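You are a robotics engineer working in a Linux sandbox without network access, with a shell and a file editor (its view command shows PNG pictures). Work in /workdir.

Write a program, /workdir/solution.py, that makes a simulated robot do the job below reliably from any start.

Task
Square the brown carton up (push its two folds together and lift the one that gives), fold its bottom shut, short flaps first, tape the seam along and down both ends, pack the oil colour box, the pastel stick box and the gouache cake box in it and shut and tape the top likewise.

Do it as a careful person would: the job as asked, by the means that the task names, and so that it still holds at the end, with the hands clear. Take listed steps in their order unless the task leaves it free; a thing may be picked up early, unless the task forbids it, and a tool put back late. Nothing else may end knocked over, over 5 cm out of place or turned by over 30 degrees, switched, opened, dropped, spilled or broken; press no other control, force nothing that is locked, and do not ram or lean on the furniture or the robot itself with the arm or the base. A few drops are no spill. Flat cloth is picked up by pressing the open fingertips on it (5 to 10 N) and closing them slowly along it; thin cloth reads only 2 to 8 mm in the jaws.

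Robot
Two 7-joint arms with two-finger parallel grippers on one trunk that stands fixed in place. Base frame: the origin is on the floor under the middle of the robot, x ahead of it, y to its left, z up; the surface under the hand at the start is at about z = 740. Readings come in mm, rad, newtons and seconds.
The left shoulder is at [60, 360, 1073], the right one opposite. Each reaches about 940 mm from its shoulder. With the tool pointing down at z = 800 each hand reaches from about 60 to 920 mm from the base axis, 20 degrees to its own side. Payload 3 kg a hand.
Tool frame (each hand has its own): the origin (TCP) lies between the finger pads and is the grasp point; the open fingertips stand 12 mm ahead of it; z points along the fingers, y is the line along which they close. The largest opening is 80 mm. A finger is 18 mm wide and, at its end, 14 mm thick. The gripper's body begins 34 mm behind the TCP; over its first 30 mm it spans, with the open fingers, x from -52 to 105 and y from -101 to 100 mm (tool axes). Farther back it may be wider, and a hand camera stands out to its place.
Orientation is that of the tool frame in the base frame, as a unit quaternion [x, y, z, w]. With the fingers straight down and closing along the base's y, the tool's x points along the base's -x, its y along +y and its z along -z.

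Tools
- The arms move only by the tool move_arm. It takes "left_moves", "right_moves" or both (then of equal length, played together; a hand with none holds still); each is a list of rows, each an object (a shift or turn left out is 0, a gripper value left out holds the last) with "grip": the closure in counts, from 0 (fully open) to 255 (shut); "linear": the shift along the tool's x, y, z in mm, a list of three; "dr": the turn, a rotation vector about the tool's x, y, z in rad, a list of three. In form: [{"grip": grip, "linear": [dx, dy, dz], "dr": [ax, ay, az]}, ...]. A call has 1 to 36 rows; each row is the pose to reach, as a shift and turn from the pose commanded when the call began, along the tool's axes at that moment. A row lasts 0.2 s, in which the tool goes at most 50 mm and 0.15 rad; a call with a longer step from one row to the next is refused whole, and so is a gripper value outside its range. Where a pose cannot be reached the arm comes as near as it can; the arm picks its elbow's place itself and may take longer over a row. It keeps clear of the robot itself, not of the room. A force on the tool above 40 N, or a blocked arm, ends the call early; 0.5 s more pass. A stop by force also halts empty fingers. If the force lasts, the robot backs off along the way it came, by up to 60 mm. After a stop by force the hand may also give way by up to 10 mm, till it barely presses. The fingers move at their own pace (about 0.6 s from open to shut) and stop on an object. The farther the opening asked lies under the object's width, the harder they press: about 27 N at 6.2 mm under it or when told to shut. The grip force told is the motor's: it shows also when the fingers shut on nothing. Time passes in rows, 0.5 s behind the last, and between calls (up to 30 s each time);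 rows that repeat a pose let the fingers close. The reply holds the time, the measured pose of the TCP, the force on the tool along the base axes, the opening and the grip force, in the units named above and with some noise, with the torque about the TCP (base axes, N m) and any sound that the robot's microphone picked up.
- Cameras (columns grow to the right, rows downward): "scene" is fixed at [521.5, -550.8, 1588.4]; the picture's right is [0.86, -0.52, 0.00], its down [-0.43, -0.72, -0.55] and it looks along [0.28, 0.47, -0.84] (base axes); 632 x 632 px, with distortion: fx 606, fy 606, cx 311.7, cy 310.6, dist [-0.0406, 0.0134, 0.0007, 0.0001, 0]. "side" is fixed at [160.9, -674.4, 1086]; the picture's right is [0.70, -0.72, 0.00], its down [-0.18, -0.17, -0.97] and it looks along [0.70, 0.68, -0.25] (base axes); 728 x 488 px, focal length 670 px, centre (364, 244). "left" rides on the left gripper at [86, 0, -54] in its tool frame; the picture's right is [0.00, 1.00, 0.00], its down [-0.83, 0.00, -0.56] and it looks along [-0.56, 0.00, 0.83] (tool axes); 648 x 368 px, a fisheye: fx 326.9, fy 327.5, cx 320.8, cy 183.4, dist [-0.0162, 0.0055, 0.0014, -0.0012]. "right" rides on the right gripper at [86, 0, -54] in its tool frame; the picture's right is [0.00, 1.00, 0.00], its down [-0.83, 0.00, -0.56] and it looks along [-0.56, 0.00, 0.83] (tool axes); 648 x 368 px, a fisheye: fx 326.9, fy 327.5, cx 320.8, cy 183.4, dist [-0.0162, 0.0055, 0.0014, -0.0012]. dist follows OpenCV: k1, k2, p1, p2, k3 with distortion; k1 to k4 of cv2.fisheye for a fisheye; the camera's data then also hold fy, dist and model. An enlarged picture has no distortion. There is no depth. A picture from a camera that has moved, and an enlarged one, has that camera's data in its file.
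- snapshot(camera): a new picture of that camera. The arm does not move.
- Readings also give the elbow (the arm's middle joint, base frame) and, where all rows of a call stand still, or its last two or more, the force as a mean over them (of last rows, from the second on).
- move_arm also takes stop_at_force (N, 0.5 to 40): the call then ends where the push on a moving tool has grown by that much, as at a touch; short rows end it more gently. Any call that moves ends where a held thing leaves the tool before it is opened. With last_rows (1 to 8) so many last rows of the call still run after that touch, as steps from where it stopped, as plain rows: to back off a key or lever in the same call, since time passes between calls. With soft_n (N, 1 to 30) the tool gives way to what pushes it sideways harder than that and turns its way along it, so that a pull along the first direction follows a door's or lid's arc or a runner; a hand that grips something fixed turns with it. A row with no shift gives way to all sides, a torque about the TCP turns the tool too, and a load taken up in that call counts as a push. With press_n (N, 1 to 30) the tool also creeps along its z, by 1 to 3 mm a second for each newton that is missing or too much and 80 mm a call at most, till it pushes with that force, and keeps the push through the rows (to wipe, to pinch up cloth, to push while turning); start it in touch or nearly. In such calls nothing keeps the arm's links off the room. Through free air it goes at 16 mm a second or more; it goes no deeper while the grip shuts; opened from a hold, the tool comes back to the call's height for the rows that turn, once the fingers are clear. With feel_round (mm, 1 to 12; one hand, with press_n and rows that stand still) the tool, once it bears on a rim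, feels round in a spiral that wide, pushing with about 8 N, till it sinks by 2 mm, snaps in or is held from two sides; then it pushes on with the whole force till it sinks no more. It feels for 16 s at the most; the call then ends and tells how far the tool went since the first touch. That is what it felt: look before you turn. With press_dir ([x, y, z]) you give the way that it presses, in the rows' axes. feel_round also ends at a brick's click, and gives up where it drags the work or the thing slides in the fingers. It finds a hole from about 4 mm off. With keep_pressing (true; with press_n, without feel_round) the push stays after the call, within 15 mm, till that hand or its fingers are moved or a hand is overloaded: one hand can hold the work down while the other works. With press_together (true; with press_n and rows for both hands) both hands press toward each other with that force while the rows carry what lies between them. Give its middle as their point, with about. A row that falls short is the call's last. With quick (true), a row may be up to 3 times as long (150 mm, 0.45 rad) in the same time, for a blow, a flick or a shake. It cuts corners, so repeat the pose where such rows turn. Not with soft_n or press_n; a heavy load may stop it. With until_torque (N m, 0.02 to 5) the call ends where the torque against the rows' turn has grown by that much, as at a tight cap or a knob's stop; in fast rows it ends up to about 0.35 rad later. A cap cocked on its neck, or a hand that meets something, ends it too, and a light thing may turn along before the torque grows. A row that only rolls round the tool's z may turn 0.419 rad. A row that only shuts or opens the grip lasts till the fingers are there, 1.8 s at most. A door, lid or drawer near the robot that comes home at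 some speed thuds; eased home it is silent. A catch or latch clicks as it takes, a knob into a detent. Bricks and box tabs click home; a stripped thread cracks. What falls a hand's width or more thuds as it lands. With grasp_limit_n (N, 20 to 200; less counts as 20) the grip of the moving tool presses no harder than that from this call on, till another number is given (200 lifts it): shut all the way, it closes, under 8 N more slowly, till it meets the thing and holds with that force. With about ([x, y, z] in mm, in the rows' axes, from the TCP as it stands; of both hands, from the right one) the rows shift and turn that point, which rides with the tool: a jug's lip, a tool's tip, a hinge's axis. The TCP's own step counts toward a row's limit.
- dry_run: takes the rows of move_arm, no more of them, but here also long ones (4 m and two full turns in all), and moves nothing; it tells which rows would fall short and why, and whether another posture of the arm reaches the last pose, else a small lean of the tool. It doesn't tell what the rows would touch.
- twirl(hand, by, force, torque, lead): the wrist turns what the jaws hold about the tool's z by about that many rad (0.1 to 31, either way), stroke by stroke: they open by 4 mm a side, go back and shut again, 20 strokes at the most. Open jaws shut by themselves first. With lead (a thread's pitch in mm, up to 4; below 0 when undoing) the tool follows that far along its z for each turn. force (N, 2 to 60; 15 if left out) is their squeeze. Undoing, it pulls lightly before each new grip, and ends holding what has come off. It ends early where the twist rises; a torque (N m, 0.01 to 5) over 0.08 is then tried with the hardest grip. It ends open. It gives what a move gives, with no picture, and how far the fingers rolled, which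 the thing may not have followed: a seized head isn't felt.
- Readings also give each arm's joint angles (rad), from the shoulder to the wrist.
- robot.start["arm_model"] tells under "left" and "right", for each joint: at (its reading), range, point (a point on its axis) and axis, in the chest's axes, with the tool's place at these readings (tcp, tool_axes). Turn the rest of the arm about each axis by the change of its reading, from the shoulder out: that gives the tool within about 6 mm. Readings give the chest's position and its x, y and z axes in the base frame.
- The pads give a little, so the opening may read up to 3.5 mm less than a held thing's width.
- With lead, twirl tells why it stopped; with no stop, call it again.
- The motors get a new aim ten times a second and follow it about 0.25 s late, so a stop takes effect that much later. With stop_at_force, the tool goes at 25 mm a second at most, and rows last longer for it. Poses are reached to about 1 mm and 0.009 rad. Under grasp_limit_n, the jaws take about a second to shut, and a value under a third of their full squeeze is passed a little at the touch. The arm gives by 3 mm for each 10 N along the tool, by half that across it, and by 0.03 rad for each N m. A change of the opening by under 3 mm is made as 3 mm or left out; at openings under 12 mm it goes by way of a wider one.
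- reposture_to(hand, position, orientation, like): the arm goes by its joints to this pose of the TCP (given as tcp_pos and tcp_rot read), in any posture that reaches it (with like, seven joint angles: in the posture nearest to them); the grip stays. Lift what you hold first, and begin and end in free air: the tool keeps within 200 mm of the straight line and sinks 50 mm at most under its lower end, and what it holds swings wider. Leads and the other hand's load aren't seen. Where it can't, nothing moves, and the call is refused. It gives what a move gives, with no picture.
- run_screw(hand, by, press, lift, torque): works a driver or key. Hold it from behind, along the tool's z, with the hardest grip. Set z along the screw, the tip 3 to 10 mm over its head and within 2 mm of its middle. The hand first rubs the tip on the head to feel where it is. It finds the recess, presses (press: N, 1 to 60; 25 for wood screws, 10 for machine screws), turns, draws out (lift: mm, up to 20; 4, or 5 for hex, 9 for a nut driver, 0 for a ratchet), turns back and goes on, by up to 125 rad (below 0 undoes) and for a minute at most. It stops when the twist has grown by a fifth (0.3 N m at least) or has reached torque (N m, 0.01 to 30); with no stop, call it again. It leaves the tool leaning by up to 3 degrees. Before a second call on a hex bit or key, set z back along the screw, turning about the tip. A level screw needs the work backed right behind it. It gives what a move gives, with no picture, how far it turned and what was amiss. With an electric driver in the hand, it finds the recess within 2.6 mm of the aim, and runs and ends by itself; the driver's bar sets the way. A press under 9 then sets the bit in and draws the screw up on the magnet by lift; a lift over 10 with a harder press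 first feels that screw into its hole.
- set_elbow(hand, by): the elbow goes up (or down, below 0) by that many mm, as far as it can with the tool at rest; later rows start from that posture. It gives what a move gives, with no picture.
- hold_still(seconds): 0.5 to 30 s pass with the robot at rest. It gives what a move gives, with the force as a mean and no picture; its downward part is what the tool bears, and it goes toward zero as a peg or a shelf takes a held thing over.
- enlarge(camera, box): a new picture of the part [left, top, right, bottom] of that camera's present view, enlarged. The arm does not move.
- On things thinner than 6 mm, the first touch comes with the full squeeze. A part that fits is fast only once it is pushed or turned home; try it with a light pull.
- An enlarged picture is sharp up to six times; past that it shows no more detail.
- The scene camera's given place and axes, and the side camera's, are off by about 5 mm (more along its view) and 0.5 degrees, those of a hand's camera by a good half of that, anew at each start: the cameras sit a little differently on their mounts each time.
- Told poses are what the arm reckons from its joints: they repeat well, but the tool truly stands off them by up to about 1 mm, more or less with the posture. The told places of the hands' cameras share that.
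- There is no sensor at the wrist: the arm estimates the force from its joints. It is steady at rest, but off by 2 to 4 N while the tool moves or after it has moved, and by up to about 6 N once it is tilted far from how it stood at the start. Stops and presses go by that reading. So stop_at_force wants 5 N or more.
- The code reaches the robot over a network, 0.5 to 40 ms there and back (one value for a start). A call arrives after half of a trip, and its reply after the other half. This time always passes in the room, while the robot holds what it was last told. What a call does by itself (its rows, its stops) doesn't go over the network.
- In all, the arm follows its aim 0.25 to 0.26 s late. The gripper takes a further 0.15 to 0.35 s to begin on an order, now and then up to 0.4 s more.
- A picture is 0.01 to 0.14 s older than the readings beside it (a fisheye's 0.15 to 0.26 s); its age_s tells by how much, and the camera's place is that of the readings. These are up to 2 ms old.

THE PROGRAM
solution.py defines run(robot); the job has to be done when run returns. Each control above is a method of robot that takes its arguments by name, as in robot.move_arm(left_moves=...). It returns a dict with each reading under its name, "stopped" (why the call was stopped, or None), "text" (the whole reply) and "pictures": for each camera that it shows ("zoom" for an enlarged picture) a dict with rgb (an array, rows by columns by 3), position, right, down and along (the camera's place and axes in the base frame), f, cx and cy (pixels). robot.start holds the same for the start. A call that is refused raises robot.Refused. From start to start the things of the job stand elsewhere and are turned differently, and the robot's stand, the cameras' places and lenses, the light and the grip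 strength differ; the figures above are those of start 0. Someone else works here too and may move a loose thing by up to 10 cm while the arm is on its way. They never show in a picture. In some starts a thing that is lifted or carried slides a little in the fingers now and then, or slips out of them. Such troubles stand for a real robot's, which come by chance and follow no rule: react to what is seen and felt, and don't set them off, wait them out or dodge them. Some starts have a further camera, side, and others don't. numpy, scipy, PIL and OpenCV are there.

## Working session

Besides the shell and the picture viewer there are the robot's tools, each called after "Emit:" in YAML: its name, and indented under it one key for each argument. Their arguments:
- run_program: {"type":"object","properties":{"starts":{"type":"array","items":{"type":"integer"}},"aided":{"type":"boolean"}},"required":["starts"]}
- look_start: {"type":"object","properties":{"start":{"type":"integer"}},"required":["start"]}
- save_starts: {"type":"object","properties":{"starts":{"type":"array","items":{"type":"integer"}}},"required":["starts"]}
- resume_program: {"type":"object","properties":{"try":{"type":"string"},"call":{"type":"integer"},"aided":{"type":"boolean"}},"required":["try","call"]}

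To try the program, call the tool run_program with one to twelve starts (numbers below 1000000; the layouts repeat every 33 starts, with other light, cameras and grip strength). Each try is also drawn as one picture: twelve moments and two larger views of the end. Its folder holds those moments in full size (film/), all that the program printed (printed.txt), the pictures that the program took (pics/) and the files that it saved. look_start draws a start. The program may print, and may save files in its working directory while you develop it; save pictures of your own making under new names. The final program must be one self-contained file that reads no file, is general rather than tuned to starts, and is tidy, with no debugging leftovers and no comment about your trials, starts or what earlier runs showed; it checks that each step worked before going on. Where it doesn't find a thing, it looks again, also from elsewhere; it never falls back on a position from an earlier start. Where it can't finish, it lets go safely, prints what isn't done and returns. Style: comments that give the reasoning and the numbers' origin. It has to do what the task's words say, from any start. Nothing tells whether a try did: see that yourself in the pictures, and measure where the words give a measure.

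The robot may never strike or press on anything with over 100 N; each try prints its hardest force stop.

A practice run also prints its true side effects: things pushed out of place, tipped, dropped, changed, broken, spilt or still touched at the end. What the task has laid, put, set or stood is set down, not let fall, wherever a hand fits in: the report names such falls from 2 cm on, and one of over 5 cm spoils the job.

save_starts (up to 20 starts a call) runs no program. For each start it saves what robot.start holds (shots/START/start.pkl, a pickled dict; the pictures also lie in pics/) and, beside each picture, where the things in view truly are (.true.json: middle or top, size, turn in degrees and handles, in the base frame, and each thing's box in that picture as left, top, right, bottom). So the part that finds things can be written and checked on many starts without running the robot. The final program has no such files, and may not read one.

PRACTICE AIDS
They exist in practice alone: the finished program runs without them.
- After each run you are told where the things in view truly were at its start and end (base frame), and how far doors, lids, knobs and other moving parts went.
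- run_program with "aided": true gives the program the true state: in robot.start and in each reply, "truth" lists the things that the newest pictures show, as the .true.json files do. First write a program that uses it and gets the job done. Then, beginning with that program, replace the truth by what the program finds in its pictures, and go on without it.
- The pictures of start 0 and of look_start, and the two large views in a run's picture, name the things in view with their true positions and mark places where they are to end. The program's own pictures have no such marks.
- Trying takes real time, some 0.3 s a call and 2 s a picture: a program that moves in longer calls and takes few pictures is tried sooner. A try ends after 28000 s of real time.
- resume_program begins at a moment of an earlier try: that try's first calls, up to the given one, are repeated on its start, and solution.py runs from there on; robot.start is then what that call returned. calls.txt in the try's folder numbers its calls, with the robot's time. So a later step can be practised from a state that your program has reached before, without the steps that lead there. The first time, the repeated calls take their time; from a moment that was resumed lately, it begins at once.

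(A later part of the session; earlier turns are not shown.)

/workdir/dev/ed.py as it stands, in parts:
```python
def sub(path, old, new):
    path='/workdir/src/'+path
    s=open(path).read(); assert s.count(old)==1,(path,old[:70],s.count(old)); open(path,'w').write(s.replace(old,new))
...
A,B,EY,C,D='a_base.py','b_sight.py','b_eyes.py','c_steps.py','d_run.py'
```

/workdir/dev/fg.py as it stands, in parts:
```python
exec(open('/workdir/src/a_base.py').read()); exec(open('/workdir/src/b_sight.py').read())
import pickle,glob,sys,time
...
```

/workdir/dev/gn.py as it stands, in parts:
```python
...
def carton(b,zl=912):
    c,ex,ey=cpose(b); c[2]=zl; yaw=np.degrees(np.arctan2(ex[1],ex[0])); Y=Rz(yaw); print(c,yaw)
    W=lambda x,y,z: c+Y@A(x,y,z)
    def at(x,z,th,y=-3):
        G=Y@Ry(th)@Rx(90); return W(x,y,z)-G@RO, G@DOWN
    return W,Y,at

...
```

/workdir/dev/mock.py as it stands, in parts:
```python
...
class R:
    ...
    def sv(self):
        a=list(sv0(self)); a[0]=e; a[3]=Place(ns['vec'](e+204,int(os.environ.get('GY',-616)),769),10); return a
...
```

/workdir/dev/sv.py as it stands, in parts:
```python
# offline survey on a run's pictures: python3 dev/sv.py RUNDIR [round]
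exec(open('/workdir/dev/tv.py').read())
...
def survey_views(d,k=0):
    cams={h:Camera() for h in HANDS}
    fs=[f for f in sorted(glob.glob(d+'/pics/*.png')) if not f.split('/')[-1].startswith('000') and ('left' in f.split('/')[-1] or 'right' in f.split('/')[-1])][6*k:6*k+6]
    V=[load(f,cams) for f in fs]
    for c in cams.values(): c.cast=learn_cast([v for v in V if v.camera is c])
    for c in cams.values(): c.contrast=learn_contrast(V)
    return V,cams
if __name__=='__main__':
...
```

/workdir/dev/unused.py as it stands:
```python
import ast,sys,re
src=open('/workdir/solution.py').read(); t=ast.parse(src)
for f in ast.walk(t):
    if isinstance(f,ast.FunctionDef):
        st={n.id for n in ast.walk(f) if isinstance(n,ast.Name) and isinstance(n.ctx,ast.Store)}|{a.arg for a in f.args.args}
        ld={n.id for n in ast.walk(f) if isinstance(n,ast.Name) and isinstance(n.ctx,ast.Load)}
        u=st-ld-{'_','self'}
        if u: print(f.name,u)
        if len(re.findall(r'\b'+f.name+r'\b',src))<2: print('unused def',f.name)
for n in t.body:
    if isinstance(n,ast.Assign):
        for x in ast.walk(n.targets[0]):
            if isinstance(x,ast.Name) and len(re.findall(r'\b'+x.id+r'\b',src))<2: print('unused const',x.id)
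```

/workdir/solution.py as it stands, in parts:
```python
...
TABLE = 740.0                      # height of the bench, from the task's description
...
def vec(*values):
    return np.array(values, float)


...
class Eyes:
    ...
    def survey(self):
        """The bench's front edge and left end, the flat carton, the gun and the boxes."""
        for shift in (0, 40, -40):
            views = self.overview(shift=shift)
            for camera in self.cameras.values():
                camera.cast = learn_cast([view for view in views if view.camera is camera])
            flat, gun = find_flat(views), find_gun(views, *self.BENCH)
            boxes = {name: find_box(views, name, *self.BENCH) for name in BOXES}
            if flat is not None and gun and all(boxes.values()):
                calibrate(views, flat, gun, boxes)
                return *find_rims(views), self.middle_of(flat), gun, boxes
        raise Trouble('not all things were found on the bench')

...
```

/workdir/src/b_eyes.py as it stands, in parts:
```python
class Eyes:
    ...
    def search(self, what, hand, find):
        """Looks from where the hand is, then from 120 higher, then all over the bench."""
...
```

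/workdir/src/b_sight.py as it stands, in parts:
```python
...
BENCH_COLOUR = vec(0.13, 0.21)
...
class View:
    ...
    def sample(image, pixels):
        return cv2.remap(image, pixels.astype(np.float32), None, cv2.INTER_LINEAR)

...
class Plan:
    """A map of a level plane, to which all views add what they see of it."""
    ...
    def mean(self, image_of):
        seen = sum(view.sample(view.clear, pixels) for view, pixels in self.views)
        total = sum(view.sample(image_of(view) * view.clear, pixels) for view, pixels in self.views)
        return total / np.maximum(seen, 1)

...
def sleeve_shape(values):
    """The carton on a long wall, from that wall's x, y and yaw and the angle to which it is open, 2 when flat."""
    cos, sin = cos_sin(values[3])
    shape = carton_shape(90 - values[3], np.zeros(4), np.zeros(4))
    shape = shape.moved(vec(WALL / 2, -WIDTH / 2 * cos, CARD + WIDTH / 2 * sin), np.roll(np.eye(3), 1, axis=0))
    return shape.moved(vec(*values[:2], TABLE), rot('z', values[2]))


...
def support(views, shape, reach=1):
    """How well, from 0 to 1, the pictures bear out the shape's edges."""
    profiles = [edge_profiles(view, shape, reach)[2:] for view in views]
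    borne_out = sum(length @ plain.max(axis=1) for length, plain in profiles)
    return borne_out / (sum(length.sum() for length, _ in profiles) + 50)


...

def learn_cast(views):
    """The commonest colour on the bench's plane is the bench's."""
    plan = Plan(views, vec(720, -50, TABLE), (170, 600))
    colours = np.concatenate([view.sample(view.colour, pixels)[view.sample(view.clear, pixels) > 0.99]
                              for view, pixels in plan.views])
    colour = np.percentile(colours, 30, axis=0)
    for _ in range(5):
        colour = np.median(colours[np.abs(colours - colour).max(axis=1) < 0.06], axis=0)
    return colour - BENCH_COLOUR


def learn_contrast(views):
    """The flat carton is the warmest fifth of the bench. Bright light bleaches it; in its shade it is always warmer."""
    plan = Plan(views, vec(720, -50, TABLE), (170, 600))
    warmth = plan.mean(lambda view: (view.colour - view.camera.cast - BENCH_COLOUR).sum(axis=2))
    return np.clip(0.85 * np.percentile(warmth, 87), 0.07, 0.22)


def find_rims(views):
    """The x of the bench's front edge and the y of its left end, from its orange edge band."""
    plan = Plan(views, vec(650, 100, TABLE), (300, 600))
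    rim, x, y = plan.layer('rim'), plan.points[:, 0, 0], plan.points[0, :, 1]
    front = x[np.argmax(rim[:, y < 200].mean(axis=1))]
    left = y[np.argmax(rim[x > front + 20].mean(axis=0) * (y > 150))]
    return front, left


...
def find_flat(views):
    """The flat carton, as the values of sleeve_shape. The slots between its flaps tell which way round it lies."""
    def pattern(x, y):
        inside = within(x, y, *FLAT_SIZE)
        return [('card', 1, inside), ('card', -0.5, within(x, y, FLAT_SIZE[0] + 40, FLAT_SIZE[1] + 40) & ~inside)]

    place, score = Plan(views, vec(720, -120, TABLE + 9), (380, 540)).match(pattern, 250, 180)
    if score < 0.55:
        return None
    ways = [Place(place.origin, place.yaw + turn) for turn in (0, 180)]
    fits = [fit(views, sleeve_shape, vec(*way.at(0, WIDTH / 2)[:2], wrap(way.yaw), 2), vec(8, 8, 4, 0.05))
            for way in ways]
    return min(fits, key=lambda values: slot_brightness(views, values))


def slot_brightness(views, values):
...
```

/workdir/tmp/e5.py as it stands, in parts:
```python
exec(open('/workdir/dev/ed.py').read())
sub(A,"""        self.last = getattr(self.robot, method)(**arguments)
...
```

View /workdir/tmp/a.png

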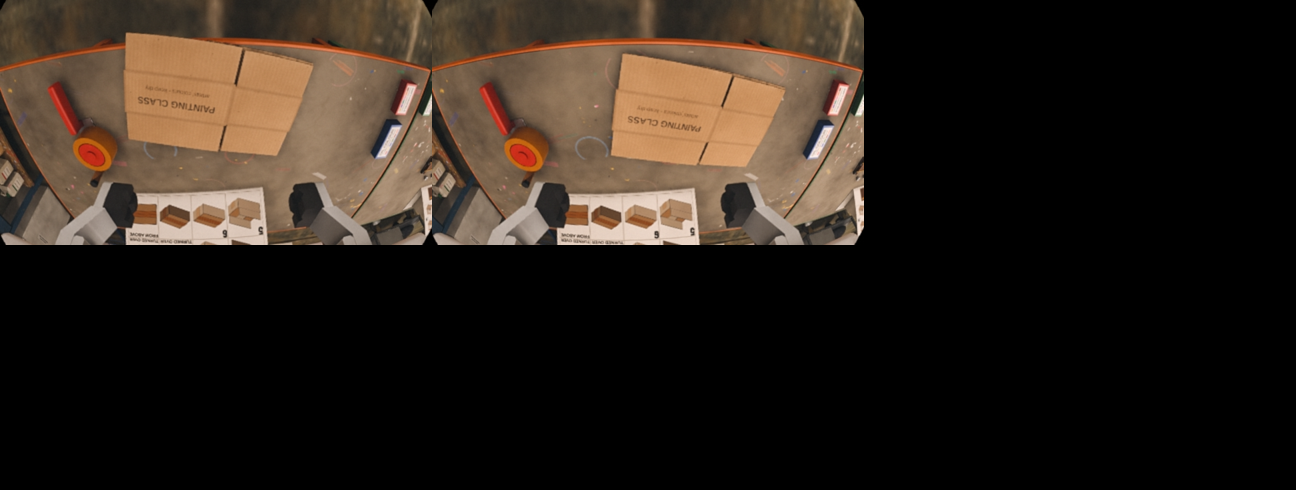

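```bash
cd /workdir && python3 - <<'E'
import glob,re
import numpy as np
rows=[]
for f in sorted(glob.glob('runs/0[78][3568]_start*/log.txt')):
    L=[l for l in open(f) if ' lay_out_flat:' in l]
    out=[]
    for l in L:
        m=re.search(r'R\[(.*?)\]F\[(.*?)\]',l)
        if not m: continue
        p=np.array(m[1].split(),float); F=np.array(m[2].split(),float)
        if p[2]<765: out.append((round(p[2],1),np.round(F).astype(int).tolist()))
    if out: rows.append((max(np.linalg.norm(o[1]) for o in out),f.split('/')[1],out[:4]))
rows.sort(reverse=True)
for r in rows[:6]+rows[len(rows)//2:len(rows)//2+2]+rows[-3:]: print(round(r[0]),r[1],*[f'{float(z)}{F}' for z,F in r[2]])
E
grep -n "def move" -A 48 src/a_base.py
```

```text
17 075_start208 764.8[-5, 0, 16] 764.4[-1, -1, 14] 764.9[-2, -2, 10] 764.8[-1, 0, 8]
16 076_start240 764.9[-3, -2, 10] 764.5[2, 0, 11] 764.7[-6, -1, 15] 764.6[0, -2, 11]
15 075_start213 764.3[-6, -2, 14] 764.3[0, -5, 8]
15 088_start430 764.9[-6, 0, 14] 764.9[-5, -1, 13] 764.9[-5, -3, 12] 764.8[-4, -2, 11]
15 088_start456 764.7[-3, -3, 14] 764.6[-4, -1, 14] 764.4[-4, -2, 13] 764.6[-1, -4, 11]
15 088_start434 764.8[-5, -2, 14] 764.3[5, 1, 9] 764.6[-4, -4, 14] 764.9[4, -1, 9]
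13 088_start448 764.7[-4, -1, 12] 764.5[3, 0, 9]
13 088_start438 764.5[-3, -2, 12] 764.4[3, 0, 9] 764.8[-2, -2, 10] 764.5[2, 0, 8]
10 088_start443 764.7[4, -2, 9] 764.8[2, -2, 9] 764.8[2, 0, 10]
10 083_start407 764.9[0, 0, 10]
9 075_start204 764.8[-1, -2, 9] 764.9[3, 0, 9] 764.8[0, 0, 7]
186:    def move(self, ways, step=45.0, turn=8.0, opening=None, until_force=None):
187-        """Plays {hand: [(position, rotation), ...]}, at most step mm and turn degrees a row; None keeps what is.
188-
189-        With until_force it tells whether a touch ended the move; any other stop raises Trouble.
190-        """
191-        steps = self._steps(ways, step, turn)
192-        options = {} if until_force is None else {'stop_at_force': until_force}
193-        restarts = 0
194-        while steps:
195-            batch = steps[:36]
196-            rows = {hand + '_moves': [self._row(hand, s[hand], opening) for s in batch] for hand in ways}
197-            self._call('move_arm', **rows, **options)
198-            stopped = self.last['stopped'] or ''
199-            if not stopped and 'out of reach' not in self.last['text']:
200-                self.aim.update(batch[-1])
201-                steps = steps[36:]
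202-                continue
203-            self.aim.update({hand: self.pose(hand) for hand in ways})
204-            if 'left the tool' in stopped:
205-                hand = 'left' if 'left hand' in stopped else 'right'
206-                if self.holding[hand] or restarts > 3:
207-                    print(f'The {self.holding[hand] or "card"} slipped from the {hand} hand.')
208-                    self.holding[hand] = None
209-                    raise Slipped(f'the {hand} hand is empty')
210-                # Shut fingers that push card count as holding it, and stop when it parts from them: just go on.
211-                restarts += 1
212-                gaps = [sum(np.linalg.norm(s[hand][0] - self.aim[hand][0]) for hand in ways) for s in batch]
213-                rest = steps[int(np.argmin(gaps)):]
214-                steps = self._steps({hand: [s[hand] for s in rest] for hand in ways}, step, turn)
215-            elif stopped and until_force is not None:
216-                return True
217-            else:
218-                raise Trouble(stopped) if stopped else OutOfReach('a pose was out of reach')
219-        return False
220-
221-    def go(self, hand, *way, **options):
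222-        return self.move({hand: way}, **options)
223-
224-    def both(self, pose, *stations, **options):
225-        """Moves both hands through pose(hand, *station) for each station."""
226-        return self.move({hand: [pose(hand, *station) for station in stations] for hand in HANDS}, **options)
227-
228-    def shift(self, hand, by, **options):
229-        return self.go(hand, (self.aim[hand][0] + by, None), **options)
230-
231-    def trim(self, *hands):
232-        """In free air, takes the readings for the aim, so that the arm's small lag is not carried into fine work."""
233-        self.aim.update({hand: self.pose(hand) for hand in hands})
234-
```

```bash
cd /workdir && python3 - <<'E'
exec(open('/workdir/dev/ed.py').read())
sub(B,"""    if score < 0.55:
        return None
    ways = [""","""    ways = [""")
sub(B,"""    return min(fits, key=lambda values: slot_brightness(views, values))
""","""    best = min(fits, key=lambda values: slot_brightness(views, values))
    # Its colour and its edges are each good for 0.5 to 0.9, so one of them can make up for the other in poor light.
    return best if score + support(views, sleeve_shape(best)) > 0.97 else None
""")
sub(EY,"""            for camera in self.cameras.values():
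                camera.cast = learn_cast([view for view in views if view.camera is camera])
            for camera in self.cameras.values():
                camera.contrast = learn_contrast(views)
""","""            learn_colours(views, self.cameras.values())
""")
s=open(B if isinstance(B,str) and B.endswith('.py') else 'src/b_sight.py').read()
i=s.index('def learn_cast'); j=s.index('def find_rims')
s=s[:i]+'''def learn_colours(views, cameras):
    """The commonest colour on the bench's plane is the bench's, and the warmest fifth of it is the flat carton."""
    plan = Plan(views, vec(720, -50, TABLE), (170, 600))
    for camera in cameras:
        colours = np.concatenate([view.sample(view.colour, pixels)[view.sample(view.clear, pixels) > 0.99]
                                  for view, pixels in plan.views if view.camera is camera])
        colour = np.percentile(colours, 30, axis=0)
        for _ in range(5):
            colour = np.median(colours[np.abs(colours - colour).max(axis=1) < 0.06], axis=0)
        camera.cast = colour - BENCH_COLOUR
    warmth = plan.mean(lambda view: (view.colour - view.camera.cast - BENCH_COLOUR).sum(axis=2))
    for camera in cameras:        # bright light bleaches the card; in its own shade it is only warmer
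        camera.contrast = float(np.clip(0.85 * np.percentile(warmth, 87), 0.07, 0.22))


'''+s[j:]
open('src/b_sight.py','w').write(s)
s=open('dev/sv.py').read()
s=s.replace("    for c in cams.values(): c.cast=learn_cast([v for v in V if v.camera is c])\n    for c in cams.values(): c.contrast=learn_contrast(V)\n","    learn_colours(V,cams.values())\n"); open('dev/sv.py','w').write(s)
E
grep -n "learn_cast\|learn_contrast" -r src dev | cut -c1-120; python3 dev/sv.py 097_start525 1 | grep -v match; python3 - <<'E'
# a view without the carton must give None, and must not crash
exec(open('/workdir/dev/sv.py').read().split("if __name__")[0])
V,c=survey_views('/workdir/runs/097_start525')
print('no carton in sight:',find_flat(V[:1]))
V,c=survey_views('/workdir/runs/075_start204'); print(find_flat(V), find_flat(V[4:5]))
v=V[0]; v.clear[:]=0; print('blind:',find_flat([v]))
E
dev/m && python3 dev/mock.py 063_start18 | tail -3; G=42 python3 dev/mock.py 063_start18 | tail -1; dev/final; awk 'length>120' solution.py; python3 dev/unused.py; python3 -m py_compile solution.py; diff tmp/final_097.py solution.py
```

```text
src/b_sight.py:324:def learn_cast(views):
src/b_sight.py:335:def learn_contrast(views):
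dev/sv.py:10:    for c in cams.values(): c.cast=learn_cast([v for v in V if v.camera is c])
dev/sv.py:11:    for c in cams.values(): c.contrast=learn_contrast(V)
cast [[0.06, 0.06], [0.01, 0.03]]
flat [ 749.5 -240.6  -15.4    2. ]
gun Place(origin=array([ 755.7, -616. ,  769. ]), yaw=np.float64(8.130968895634648))
oil colour box Place(origin=array([672.4, -39.4, 770. ]), yaw=np.float64(-15.415368074832841))
pastel stick box Place(origin=array([744. ,  87.5, 766. ]), yaw=np.float64(-1.7133276296224762))
gouache cake box Place(origin=array([863.3, -37.2, 762. ]), yaw=np.float64(-51.35466254812995))
no carton in sight: None
[ 755.9 -255.7  -19.1    2. ] [ 751.1 -251.5  -19.1    2. ]
blind: None
unused def learn_cast
unused def learn_contrast
unused def __add__
305a306
>     contrast: float = 0.22            # by how much, at least, the two colours add up to more on card than on the bench
341,342c342,346
<         if kind == 'card':            # the two add up to 0.34 on the bench, to 0.67 on card and to more in its shade
<             score = np.minimum((red + yellow - 0.42) / 0.14, np.minimum(red - 0.1, yellow - 0.6 * red) / 0.08)
---
>         if kind == 'card':
>             # Where the red is burnt out, it is guessed: on both the bench and the card it is 0.65 of the yellow.
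>             red = np.where(self.picture['rgb'][..., 0] > 245, np.maximum(red, 0.65 * yellow), red)
>             warmth = (red + yellow - BENCH_COLOUR.sum()) / self.camera.contrast     # the bench's mottling reaches 0.36
>             score = np.minimum((warmth - 0.36) / 0.64, np.minimum(red - 0.1, yellow - 0.6 * red) / 0.08)
361c365
<     def layer(self, kind):
---
>     def mean(self, image_of):
363,364c367,371
<         alike = sum(view.sample(view.likeness(kind) * view.clear, pixels) for view, pixels in self.views)
<         return alike / np.maximum(seen, 1)
---
>         total = sum(view.sample(image_of(view) * view.clear, pixels) for view, pixels in self.views)
>         return total / np.maximum(seen, 1)
> 
>     def layer(self, kind):
>         return self.mean(lambda view: view.likeness(kind))
616a624,630
> def learn_contrast(views):
>     """The flat carton is the warmest fifth of the bench. Bright light bleaches it; in its shade it is always warmer."""
>     plan = Plan(views, vec(720, -50, TABLE), (170, 600))
>     warmth = plan.mean(lambda view: (view.colour - view.camera.cast - BENCH_COLOUR).sum(axis=2))
>     return np.clip(0.85 * np.percentile(warmth, 87), 0.07, 0.22)
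> 
> 
713,714d726
<     if score < 0.55:
<         return None
718c730,732
<     return min(fits, key=lambda values: slot_brightness(views, values))
---
>     best = min(fits, key=lambda values: slot_brightness(views, values))
>     # Its colour and its edges are each good for 0.5 to 0.9, so one of them can make up for the other in poor light.
>     return best if score + support(views, sleeve_shape(best)) > 0.97 else None
837,838c851
<             for camera in self.cameras.values():
<                 camera.cast = learn_cast([view for view in views if view.camera is camera])
---
>             learn_colours(views, self.cameras.values())Traceback (most recent call last):
  File "<stdin>", line 16, in <module>
FileNotFoundError: [Errno 2] No such file or directory: 'b_sight.py'
Traceback (most recent call last):
  File "/workdir/dev/mock.py", line 66, in <module>
    r=R(); ns['run'](r); print(*[f'{k} {v:.0f}' for k,v in sorted(REACH.items(),key=lambda kv:-kv[1]) if v>700][:12],sep='\n'); print('mock ended t',round(r.t),'calls',r.calls)
           ~~~~~~~~~^^^
  File "solution.py", line 2030, in run
    with suppress(Stop): _run(robot)
                         ~~~~^^^^^^^
  File "solution.py", line 1890, in run
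    step()
    ~~~~^^
  File "/workdir/dev/mock.py", line 62, in <lambda>
    ns['Job'].survey=lambda self:(job.append(self),in0(self))[1]
                                                   ~~~^^^^^^
  File "solution.py", line 2004, in f
    try: out = f0(self, *a, **k)
               ~~^^^^^^^^^^^^^^^
  File "solution.py", line 979, in survey
    self.edge, self.left_end, self.flat, self.gun, self.boxes = self.eyes.survey()
                                                                ~~~~~~~~~~~~~~~~^^
  File "solution.py", line 1981, in f
    out = f0(self, *a); return out
  File "solution.py", line 851, in survey
    learn_colours(views, self.cameras.values())
    ^^^^^^^^^^^^^
NameError: name 'learn_colours' is not defined. Did you mean: 'learn_contrast'?
Traceback (most recent call last):
  File "/workdir/dev/mock.py", line 66, in <module>
    r=R(); ns['run'](r); print(*[f'{k} {v:.0f}' for k,v in sorted(REACH.items(),key=lambda kv:-kv[1]) if v>700][:12],sep='\n'); print('mock ended t',round(r.t),'calls',r.calls)
           ~~~~~~~~~^^^
  File "solution.py", line 2030, in run
    with suppress(Stop): _run(robot)
                         ~~~~^^^^^^^
  File "solution.py", line 1890, in run
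    step()
    ~~~~^^
  File "/workdir/dev/mock.py", line 62, in <lambda>
    ns['Job'].survey=lambda self:(job.append(self),in0(self))[1]
                                                   ~~~^^^^^^
  File "solution.py", line 2004, in f
    try: out = f0(self, *a, **k)
               ~~^^^^^^^^^^^^^^^
  File "solution.py", line 979, in survey
    self.edge, self.left_end, self.flat, self.gun, self.boxes = self.eyes.survey()
                                                                ~~~~~~~~~~~~~~~~^^
  File "solution.py", line 1981, in f
    out = f0(self, *a); return out
  File "solution.py", line 851, in survey
    learn_colours(views, self.cameras.values())
    ^^^^^^^^^^^^^
NameError: name 'learn_colours' is not defined. Did you mean: 'learn_contrast'?
```

```bash
cd /workdir && python3 - <<'E'
s=open('/workdir/src/b_sight.py').read()
i=s.index('def learn_cast'); j=s.index('def find_rims')
s=s[:i]+'''def learn_colours(views, cameras):
    """The commonest colour on the bench's plane is the bench's, and the warmest fifth of it is the flat carton."""
    plan = Plan(views, vec(720, -50, TABLE), (170, 600))
    for camera in cameras:
        colours = np.concatenate([view.sample(view.colour, pixels)[view.sample(view.clear, pixels) > 0.99]
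                                  for view, pixels in plan.views if view.camera is camera])
        colour = np.percentile(colours, 30, axis=0)
        for _ in range(5):
            colour = np.median(colours[np.abs(colours - colour).max(axis=1) < 0.06], axis=0)
        camera.cast = colour - BENCH_COLOUR
    warmth = plan.mean(lambda view: (view.colour - view.camera.cast - BENCH_COLOUR).sum(axis=2))
    for camera in cameras:        # bright light bleaches the card; in its own shade it is only warmer
        camera.contrast = float(np.clip(0.85 * np.percentile(warmth, 87), 0.07, 0.22))


'''+s[j:]
open('/workdir/src/b_sight.py','w').write(s)
s=open('/workdir/dev/sv.py').read()
s=s.replace("    for c in cams.values(): c.cast=learn_cast([v for v in V if v.camera is c])\n    for c in cams.values(): c.contrast=learn_contrast(V)\n","    learn_colours(V,cams.values())\n"); open('/workdir/dev/sv.py','w').write(s)
E
grep -n "learn_cast\|learn_contrast" -r src dev | cut -c1-120; python3 dev/sv.py 097_start525 1 | grep -v match | head -2
dev/m && python3 dev/mock.py 063_start18 2>&1| tail -3; G=42 python3 dev/mock.py 063_start18 2>&1| tail -1; dev/final; awk 'length>120' solution.py; python3 dev/unused.py; python3 -m py_compile solution.py; python3 -m pyflakes solution.py 2>&1 | head -3; cp solution.py tmp/final_098.py; mkdir -p tmp/src_098; cp src/*.py tmp/src_098/
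```

```text
cast [[0.06, 0.06], [0.01, 0.03]]
flat [ 749.5 -240.6  -15.4    2. ]
The carton is packed, shut and taped.

mock ended t 842 calls 464
mock ended t 851 calls 470
unused def __add__
python3.13: No module named pyflakes
```

Emit:
run_program:
  starts: [525,536,537,538,539,540,541,542,543,544,545,546]

```text
start 525: the program ran to its end; ended at 910 s after 518 calls; force stops 0; side effects: none; picture: runs/098_start525/film.png
truly, at the start (base frame, mm): brown carton middle [750.0, -240.0, 742.0], turned -105.0 degrees; oil colour box middle [671.0, -39.0, 755.0], turned 165.0 degrees; brown carton inside top [709.0, -229.0, 818.0], turned -105.0 degrees; pastel stick box middle [742.0, 87.0, 753.0], turned 179.0 degrees; gouache cake box middle [861.0, -38.0, 751.0], turned -52.0 degrees; brown carton back bottom flap middle [627.0, -362.0, 751.0], turned to 0.0 degrees (shut 90.0, open 0.0); brown carton right bottom flap middle [622.0, -397.0, 744.0], turned to -0.0 degrees (shut 90.0, open 0.0); brown carton back wall middle [711.0, -385.0, 751.0], turned to 178.0 degrees (shut 90.0, open 0.0); brown carton front bottom flap middle [666.0, -218.0, 742.0], turned to 0.0 degrees (shut 90.0, open 0.0); brown carton right wall middle [702.0, -419.0, 744.0], turned to 2.0 degrees (shut 90.0, open 0.0); brown carton left bottom flap middle [679.0, -185.0, 748.0], turned to 0.0 degrees (shut 90.0, open 0.0); brown carton left wall middle [759.0, -206.0, 748.0], turned to 2.0 degrees (shut 90.0, open 0.0); brown carton back top flap middle [794.0, -407.0, 751.0], turned to 0.0 degrees (shut 90.0, open 0.0); brown carton right top flap middle [781.0, -440.0, 744.0], turned to -0.0 degrees (shut 90.0, open 0.0)
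truly, at the end (base frame, mm): brown carton middle [684.0, 24.0, 790.0], turned -6.0 degrees; oil colour box middle [680.0, -50.0, 758.0], turned -96.0 degrees; brown carton inside top [676.0, -52.0, 748.0], turned -6.0 degrees; pastel stick box middle [681.0, -51.0, 786.0], turned -96.0 degrees; gouache cake box middle [679.0, -51.0, 810.0], turned 84.0 degrees; brown carton back top flap middle [674.0, -91.0, 838.0], turned to 90.3 degrees (shut 90.0, open 0.0); brown carton back wall middle [670.0, -129.0, 790.0], turned to 91.1 degrees (shut 90.0, open 0.0); brown carton left top flap middle [604.0, -44.0, 834.0], turned to 90.0 degrees (shut 90.0, open 0.0)
truly, parts that move: brown carton back bottom flap turns from 90 (shut) to 0 (open) degrees: 0 at the start, -1.9 to 90.3 on the way, 90 at the end; brown carton right bottom flap turns from 90 (shut) to 0 (open) degrees: -0 at the start, -0 to 119.8 on the way, 89.7 at the end; brown carton back wall turns from 90 (shut) to 0 (open) degrees: 178 at the start, 47.6 to 178 on the way, 91.1 at the end; brown carton front bottom flap turns from 90 (shut) to 0 (open) degrees: 0 at the start, -4.9 to 90.3 on the way, 90 at the end; brown carton right wall turns from 90 (shut) to 0 (open) degrees: 2 at the start, 2 to 132.4 on the way, 88.9 at the end; brown carton left bottom flap turns from 90 (shut) to 0 (open) degrees: 0 at the start, 0 to 117.7 on the way, 89.7 at the end; brown carton left wall turns from 90 (shut) to 0 (open) degrees: 2 at the start, 2 to 132.4 on the way, 88.9 at the end; brown carton back top flap turns from 90 (shut) to 0 (open) degrees: 0 at the start, -52.9 to 90.3 on the way, 90.3 at the end
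The carton is packed, shut and taped.

start 536: the program ran to its end; ended at 1157 s after 665 calls; force stops 0; side effects: none; picture: runs/098_start536/film.png
truly, at the start (base frame, mm): brown carton middle [712.0, -82.0, 742.0], turned -97.0 degrees; oil colour box middle [571.0, 147.0, 755.0], turned -160.0 degrees; brown carton inside top [670.0, -77.0, 818.0], turned -97.0 degrees; pastel stick box middle [812.0, 109.0, 753.0], turned -66.0 degrees; gouache cake box middle [739.0, 258.0, 751.0], turned 153.0 degrees; brown carton back bottom flap middle [607.0, -220.0, 751.0], turned to 0.0 degrees (shut 90.0, open 0.0); brown carton right bottom flap middle [606.0, -255.0, 744.0], turned to -0.0 degrees (shut 90.0, open 0.0); brown carton back wall middle [693.0, -231.0, 751.0], turned to 178.0 degrees (shut 90.0, open 0.0); brown carton right wall middle [688.0, -266.0, 744.0], turned to 2.0 degrees (shut 90.0, open 0.0); brown carton front bottom flap middle [627.0, -71.0, 742.0], turned to 0.0 degrees (shut 90.0, open 0.0); brown carton left bottom flap middle [635.0, -37.0, 748.0], turned to 0.0 degrees (shut 90.0, open 0.0); red tape gun middle [704.0, -416.0, 769.0], turned 10.0 degrees; brown carton back top flap middle [778.0, -242.0, 751.0], turned to 0.0 degrees (shut 90.0, open 0.0); brown carton left wall middle [717.0, -47.0, 748.0], turned to 2.0 degrees (shut 90.0, open 0.0)
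truly, at the end (base frame, mm): brown carton middle [635.0, 57.0, 790.0], turned -6.0 degrees; oil colour box middle [623.0, -20.0, 758.0], turned 84.0 degrees; brown carton inside top [627.0, -19.0, 748.0], turned -6.0 degrees; pastel stick box middle [624.0, -20.0, 786.0], turned 84.0 degrees; gouache cake box middle [623.0, -19.0, 810.0], turned 84.0 degrees; red tape gun middle [705.0, -413.0, 769.0], turned 9.0 degrees; brown carton back top flap middle [624.0, -58.0, 838.0], turned to 90.3 degrees (shut 90.0, open 0.0); brown carton back wall middle [620.0, -96.0, 790.0], turned to 90.6 degrees (shut 90.0, open 0.0)
truly, parts that move: brown carton back bottom flap turns from 90 (shut) to 0 (open) degrees: 0 at the start, -1.9 to 90.3 on the way, 90 at the end; brown carton right bottom flap turns from 90 (shut) to 0 (open) degrees: -0 at the start, -0 to 118.6 on the way, 89.7 at the end; brown carton back wall turns from 90 (shut) to 0 (open) degrees: 178 at the start, 47.2 to 178 on the way, 90.6 at the end; brown carton right wall turns from 90 (shut) to 0 (open) degrees: 2 at the start, 2 to 132.8 on the way, 89.4 at the end; brown carton front bottom flap turns from 90 (shut) to 0 (open) degrees: 0 at the start, -5.4 to 90.3 on the way, 90 at the end; brown carton left bottom flap turns from 90 (shut) to 0 (open) degrees: 0 at the start, 0 to 119.6 on the way, 89.7 at the end; brown carton back top flap turns from 90 (shut) to 0 (open) degrees: 0 at the start, -52.2 to 90.3 on the way, 90.3 at the end; brown carton left wall turns from 90 (shut) to 0 (open) degrees: 2 at the start, 2 to 132.8 on the way, 89.4 at the end
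The carton is packed, shut and taped.

start 537: the program ran to its end; ended at 359 s after 239 calls; force stops 0; side effects: none; picture: runs/098_start537/film.png
truly, at the start (base frame, mm): brown carton middle [647.0, -77.0, 742.0], turned -79.0 degrees; oil colour box middle [620.0, 182.0, 755.0], turned -82.0 degrees; brown carton inside top [606.0, -85.0, 818.0], turned -79.0 degrees; pastel stick box middle [747.0, 116.0, 753.0], turned 11.0 degrees; gouache cake box middle [897.0, 79.0, 751.0], turned -66.0 degrees; brown carton back bottom flap middle [592.0, -241.0, 751.0], turned to 0.0 degrees (shut 90.0, open 0.0); brown carton right bottom flap middle [603.0, -274.0, 744.0], turned to -0.0 degrees (shut 90.0, open 0.0); brown carton back wall middle [677.0, -224.0, 751.0], turned to 178.0 degrees (shut 90.0, open 0.0); brown carton right wall middle [684.0, -258.0, 744.0], turned to 2.0 degrees (shut 90.0, open 0.0); brown carton front bottom flap middle [563.0, -94.0, 742.0], turned to 0.0 degrees (shut 90.0, open 0.0); brown carton back top flap middle [762.0, -207.0, 751.0], turned to 0.0 degrees (shut 90.0, open 0.0); brown carton right top flap middle [765.0, -242.0, 744.0], turned to -0.0 degrees (shut 90.0, open 0.0); brown carton left bottom flap middle [560.0, -58.0, 748.0], turned to 0.0 degrees (shut 90.0, open 0.0); brown carton left wall middle [640.0, -42.0, 748.0], turned to 2.0 degrees (shut 90.0, open 0.0); brown carton front top flap middle [732.0, -60.0, 742.0], turned to 0.0 degrees (shut 90.0, open 0.0); brown carton left top flap middle [721.0, -26.0, 748.0], turned to 0.0 degrees (shut 90.0, open 0.0)
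truly, at the end (base frame, mm): brown carton middle [662.0, 61.0, 742.0], turned -83.0 degrees; oil colour box middle [619.0, 223.0, 755.0], turned 2.0 degrees; brown carton inside top [620.0, 56.0, 818.0], turned -83.0 degrees; pastel stick box middle [775.0, 255.0, 753.0], turned 0.0 degrees; gouache cake box middle [635.0, 353.0, 751.0], turned 0.0 degrees; brown carton right bottom flap middle [602.0, -133.0, 744.0], turned to -0.0 degrees (shut 90.0, open 0.0)
truly, parts that move: brown carton back bottom flap turns from 90 (shut) to 0 (open) degrees: 0 at the start, 0 to 0 on the way, 0 at the end; brown carton right bottom flap turns from 90 (shut) to 0 (open) degrees: -0 at the start, -0 to -0 on the way, -0 at the end; brown carton back wall turns from 90 (shut) to 0 (open) degrees: 178 at the start, 178 to 178 on the way, 178 at the end; brown carton right wall turns from 90 (shut) to 0 (open) degrees: 2 at the start, 2 to 2 on the way, 2 at the end; brown carton front bottom flap turns from 90 (shut) to 0 (open) degrees: 0 at the start, 0 to 0 on the way, 0 at the end; brown carton back top flap turns from 90 (shut) to 0 (open) degrees: 0 at the start, 0 to 0 on the way, 0 at the end; brown carton right top flap turns from 90 (shut) to 0 (open) degrees: -0 at the start, -0 to -0 on the way, -0 at the end; brown carton left bottom flap turns from 90 (shut) to 0 (open) degrees: 0 at the start, 0 to 0 on the way, 0 at the end
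While squaring the carton up: the fingers came down on something, not beside the folds
While squaring the carton up: the fingers came down on something, not beside the folds
While squaring the carton up: the fingers came down on something, not beside the folds
While squaring the carton up: the fingers came down on something, not beside the folds
While squaring the carton up: the fingers came down on something, not beside the folds
While squaring the carton up: the fingers came down on something, not beside the folds
While squaring the carton up: the fingers came down on something, not beside the folds
While squaring the carton up: the fingers came down on something, not beside the folds
Not done: squaring the carton up; shutting and taping its bottom; turning it over; packing the boxes; shutting and taping its top; putting the tape gun back.

start 538: the program ran to its end; ended at 1147 s after 658 calls; force stops 0; side effects: none; picture: runs/098_start538/film.png
truly, at the start (base frame, mm): brown carton middle [667.0, -199.0, 742.0], turned -103.0 degrees; oil colour box middle [585.0, 10.0, 755.0], turned -92.0 degrees; brown carton inside top [626.0, -190.0, 818.0], turned -103.0 degrees; pastel stick box middle [694.0, 9.0, 753.0], turned -138.0 degrees; gouache cake box middle [782.0, 136.0, 751.0], turned -155.0 degrees; brown carton back bottom flap middle [550.0, -326.0, 751.0], turned to 0.0 degrees (shut 90.0, open 0.0); brown carton right bottom flap middle [546.0, -361.0, 744.0], turned to -0.0 degrees (shut 90.0, open 0.0); brown carton back wall middle [634.0, -345.0, 751.0], turned to 178.0 degrees (shut 90.0, open 0.0); brown carton right wall middle [626.0, -380.0, 744.0], turned to 2.0 degrees (shut 90.0, open 0.0); brown carton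 back top flap middle [718.0, -365.0, 751.0], turned to 0.0 degrees (shut 90.0, open 0.0); brown carton right top flap middle [706.0, -398.0, 744.0], turned to -0.0 degrees (shut 90.0, open 0.0); brown carton front bottom flap middle [583.0, -180.0, 742.0], turned to 0.0 degrees (shut 90.0, open 0.0); red tape gun middle [704.0, -566.0, 769.0], turned 10.0 degrees; brown carton left bottom flap middle [595.0, -147.0, 748.0], turned to 0.0 degrees (shut 90.0, open 0.0); brown carton left wall middle [675.0, -165.0, 748.0], turned to 2.0 degrees (shut 90.0, open 0.0); brown carton front top flap middle [752.0, -219.0, 742.0], turned to 0.0 degrees (shut 90.0, open 0.0)
truly, at the end (base frame, mm): brown carton middle [640.0, 55.0, 790.0], turned -6.0 degrees; oil colour box middle [636.0, -19.0, 758.0], turned 84.0 degrees; brown carton inside top [632.0, -21.0, 748.0], turned -6.0 degrees; pastel stick box middle [636.0, -19.0, 786.0], turned 84.0 degrees; gouache cake box middle [636.0, -21.0, 810.0], turned -96.0 degrees; brown carton back top flap middle [628.0, -60.0, 838.0], turned to 90.3 degrees (shut 90.0, open 0.0); brown carton back wall middle [624.0, -98.0, 790.0], turned to 90.4 degrees (shut 90.0, open 0.0); red tape gun middle [701.0, -562.0, 769.0], turned 4.0 degrees
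truly, parts that move: brown carton back bottom flap turns from 90 (shut) to 0 (open) degrees: 0 at the start, -2 to 90.3 on the way, 90 at the end; brown carton right bottom flap turns from 90 (shut) to 0 (open) degrees: -0 at the start, -0 to 122.2 on the way, 89.7 at the end; brown carton back wall turns from 90 (shut) to 0 (open) degrees: 178 at the start, 47.4 to 178 on the way, 90.4 at the end; brown carton right wall turns from 90 (shut) to 0 (open) degrees: 2 at the start, 2 to 132.6 on the way, 89.6 at the end; brown carton back top flap turns from 90 (shut) to 0 (open) degrees: 0 at the start, -52.4 to 90.3 on the way, 90.3 at the end; brown carton right top flap turns from 90 (shut) to 0 (open) degrees: -0 at the start, -0 to 117.8 on the way, 90 at the end; brown carton front bottom flap turns from 90 (shut) to 0 (open) degrees: 0 at the start, -5.7 to 90.3 on the way, 90 at the end; brown carton left bottom flap turns from 90 (shut) to 0 (open) degrees: 0 at the start, 0 to 117.3 on the way, 89.7 at the end
The carton is packed, shut and taped.

start 539: the program ran to its end; ended at 1164 s after 686 calls; force stops 0; side effects: none; picture: runs/098_start539/film.png
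truly, at the start (base frame, mm): brown carton middle [630.0, -76.0, 742.0], turned -60.0 degrees; oil colour box middle [583.0, 145.0, 755.0], turned 69.0 degrees; brown carton inside top [594.0, -97.0, 818.0], turned -60.0 degrees; pastel stick box middle [693.0, 139.0, 753.0], turned -93.0 degrees; gouache cake box middle [802.0, 117.0, 751.0], turned 103.0 degrees; brown carton back bottom flap middle [630.0, -249.0, 751.0], turned to 0.0 degrees (shut 90.0, open 0.0); brown carton right bottom flap middle [651.0, -277.0, 744.0], turned to -0.0 degrees (shut 90.0, open 0.0); brown carton back wall middle [705.0, -206.0, 751.0], turned to 178.0 degrees (shut 90.0, open 0.0); brown carton front bottom flap middle [555.0, -119.0, 742.0], turned to 0.0 degrees (shut 90.0, open 0.0); brown carton right wall middle [723.0, -236.0, 744.0], turned to 2.0 degrees (shut 90.0, open 0.0); brown carton left bottom flap middle [541.0, -87.0, 748.0], turned to 0.0 degrees (shut 90.0, open 0.0); brown carton left wall middle [613.0, -45.0, 748.0], turned to 2.0 degrees (shut 90.0, open 0.0); brown carton back top flap middle [780.0, -162.0, 751.0], turned to 0.0 degrees (shut 90.0, open 0.0); brown carton right top flap middle [794.0, -195.0, 744.0], turned to -0.0 degrees (shut 90.0, open 0.0); brown carton front top flap middle [705.0, -33.0, 742.0], turned to 0.0 degrees (shut 90.0, open 0.0); brown carton left top flap middle [684.0, -4.0, 748.0], turned to 0.0 degrees (shut 90.0, open 0.0)
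truly, at the end (base frame, mm): brown carton middle [638.0, 57.0, 790.0], turned -6.0 degrees; oil colour box middle [630.0, -21.0, 758.0], turned -96.0 degrees; brown carton inside top [630.0, -19.0, 748.0], turned -6.0 degrees; pastel stick box middle [630.0, -19.0, 786.0], turned 84.0 degrees; gouache cake box middle [630.0, -20.0, 810.0], turned 84.0 degrees; red tape gun middle [705.0, -461.0, 769.0], turned 9.0 degrees; brown carton back top flap middle [628.0, -58.0, 838.0], turned to 90.2 degrees (shut 90.0, open 0.0); brown carton back wall middle [624.0, -96.0, 790.0], turned to 90.9 degrees (shut 90.0, open 0.0)
truly, parts that move: brown carton back bottom flap turns from 90 (shut) to 0 (open) degrees: 0 at the start, -1.9 to 90.3 on the way, 90 at the end; brown carton right bottom flap turns from 90 (shut) to 0 (open) degrees: -0 at the start, -0 to 120.5 on the way, 89.7 at the end; brown carton back wall turns from 90 (shut) to 0 (open) degrees: 178 at the start, 47.4 to 178 on the way, 90.9 at the end; brown carton front bottom flap turns from 90 (shut) to 0 (open) degrees: 0 at the start, -4.9 to 90.3 on the way, 90 at the end; brown carton right wall turns from 90 (shut) to 0 (open) degrees: 2 at the start, 2 to 132.6 on the way, 89.1 at the end; brown carton left bottom flap turns from 90 (shut) to 0 (open) degrees: 0 at the start, 0 to 116.2 on the way, 89.7 at the end; brown carton left wall turns from 90 (shut) to 0 (open) degrees: 2 at the start, 2 to 132.6 on the way, 89.1 at the end; brown carton back top flap turns from 90 (shut) to 0 (open) degrees: 0 at the start, -52.6 to 90.3 on the way, 90.2 at the end
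The carton is packed, shut and taped.

start 540: the program ran to its end; ended at 1137 s after 662 calls; force stops 0; side effects: none; picture: runs/098_start540/film.png
truly, at the start (base frame, mm): brown carton middle [648.0, -123.0, 742.0], turned -100.0 degrees; oil colour box middle [524.0, 111.0, 755.0], turned -86.0 degrees; brown carton inside top [606.0, -116.0, 818.0], turned -100.0 degrees; pastel stick box middle [632.0, 190.0, 753.0], turned 85.0 degrees; gouache cake box middle [754.0, 238.0, 751.0], turned 39.0 degrees; brown carton back bottom flap middle [538.0, -256.0, 751.0], turned to 0.0 degrees (shut 90.0, open 0.0); brown carton right bottom flap middle [536.0, -292.0, 744.0], turned to -0.0 degrees (shut 90.0, open 0.0); brown carton back wall middle [623.0, -271.0, 751.0], turned to 178.0 degrees (shut 90.0, open 0.0); brown carton right wall middle [617.0, -306.0, 744.0], turned to 2.0 degrees (shut 90.0, open 0.0); brown carton front bottom flap middle [563.0, -109.0, 742.0], turned to 0.0 degrees (shut 90.0, open 0.0); brown carton left bottom flap middle [572.0, -75.0, 748.0], turned to 0.0 degrees (shut 90.0, open 0.0); brown carton back top flap middle [708.0, -285.0, 751.0], turned to 0.0 degrees (shut 90.0, open 0.0); brown carton left wall middle [653.0, -88.0, 748.0], turned to 2.0 degrees (shut 90.0, open 0.0); brown carton right top flap middle [698.0, -319.0, 744.0], turned to -0.0 degrees (shut 90.0, open 0.0); brown carton front top flap middle [733.0, -137.0, 742.0], turned to 0.0 degrees (shut 90.0, open 0.0); brown carton left top flap middle [735.0, -102.0, 748.0], turned to 0.0 degrees (shut 90.0, open 0.0)
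truly, at the end (base frame, mm): brown carton middle [638.0, 56.0, 790.0], turned -6.0 degrees; oil colour box middle [634.0, -19.0, 758.0], turned -96.0 degrees; brown carton inside top [630.0, -20.0, 748.0], turned -6.0 degrees; pastel stick box middle [634.0, -21.0, 786.0], turned 84.0 degrees; gouache cake box middle [633.0, -21.0, 810.0], turned 84.0 degrees; red tape gun middle [650.0, -466.0, 769.0], turned 6.0 degrees; brown carton back top flap middle [628.0, -59.0, 838.0], turned to 90.2 degrees (shut 90.0, open 0.0); brown carton back wall middle [624.0, -97.0, 790.0], turned to 90.7 degrees (shut 90.0, open 0.0)
truly, parts that move: brown carton back bottom flap turns from 90 (shut) to 0 (open) degrees: 0 at the start, -1.9 to 90.3 on the way, 90 at the end; brown carton right bottom flap turns from 90 (shut) to 0 (open) degrees: -0 at the start, -0 to 120.3 on the way, 89.7 at the end; brown carton back wall turns from 90 (shut) to 0 (open) degrees: 178 at the start, 46.5 to 178 on the way, 90.7 at the end; brown carton right wall turns from 90 (shut) to 0 (open) degrees: 2 at the start, 2 to 133.5 on the way, 89.3 at the end; brown carton front bottom flap turns from 90 (shut) to 0 (open) degrees: 0 at the start, -6 to 90.3 on the way, 90 at the end; brown carton left bottom flap turns from 90 (shut) to 0 (open) degrees: 0 at the start, 0 to 117.3 on the way, 89.7 at the end; brown carton back top flap turns from 90 (shut) to 0 (open) degrees: 0 at the start, -51.9 to 90.3 on the way, 90.2 at the end; brown carton left wall turns from 90 (shut) to 0 (open) degrees: 2 at the start, 2 to 133.5 on the way, 89.3 at the end
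The carton is packed, shut and taped.

start 541: the program ran to its end; ended at 1162 s after 664 calls; force stops 0; side effects: none; picture: runs/098_start541/film.png
truly, at the start (base frame, mm): brown carton middle [675.0, -185.0, 742.0], turned -90.0 degrees; oil colour box middle [585.0, 78.0, 755.0], turned -75.0 degrees; brown carton inside top [633.0, -185.0, 818.0], turned -90.0 degrees; pastel stick box middle [746.0, 119.0, 753.0], turned 114.0 degrees; gouache cake box middle [807.0, 5.0, 751.0], turned -169.0 degrees; brown carton back bottom flap middle [589.0, -335.0, 751.0], turned to 0.0 degrees (shut 90.0, open 0.0); brown carton right bottom flap middle [593.0, -370.0, 744.0], turned to -0.0 degrees (shut 90.0, open 0.0); brown carton back wall middle [675.0, -335.0, 751.0], turned to 178.0 degrees (shut 90.0, open 0.0); brown carton right wall middle [675.0, -370.0, 744.0], turned to 2.0 degrees (shut 90.0, open 0.0); brown carton front bottom flap middle [589.0, -185.0, 742.0], turned to 0.0 degrees (shut 90.0, open 0.0); brown carton back top flap middle [761.0, -335.0, 751.0], turned to 0.0 degrees (shut 90.0, open 0.0); brown carton right top flap middle [757.0, -370.0, 744.0], turned to -0.0 degrees (shut 90.0, open 0.0); brown carton left bottom flap middle [593.0, -150.0, 748.0], turned to 0.0 degrees (shut 90.0, open 0.0); brown carton left wall middle [675.0, -150.0, 748.0], turned to 2.0 degrees (shut 90.0, open 0.0); red tape gun middle [704.0, -566.0, 769.0], turned 10.0 degrees; brown carton front top flap middle [761.0, -185.0, 742.0], turned to 0.0 degrees (shut 90.0, open 0.0)
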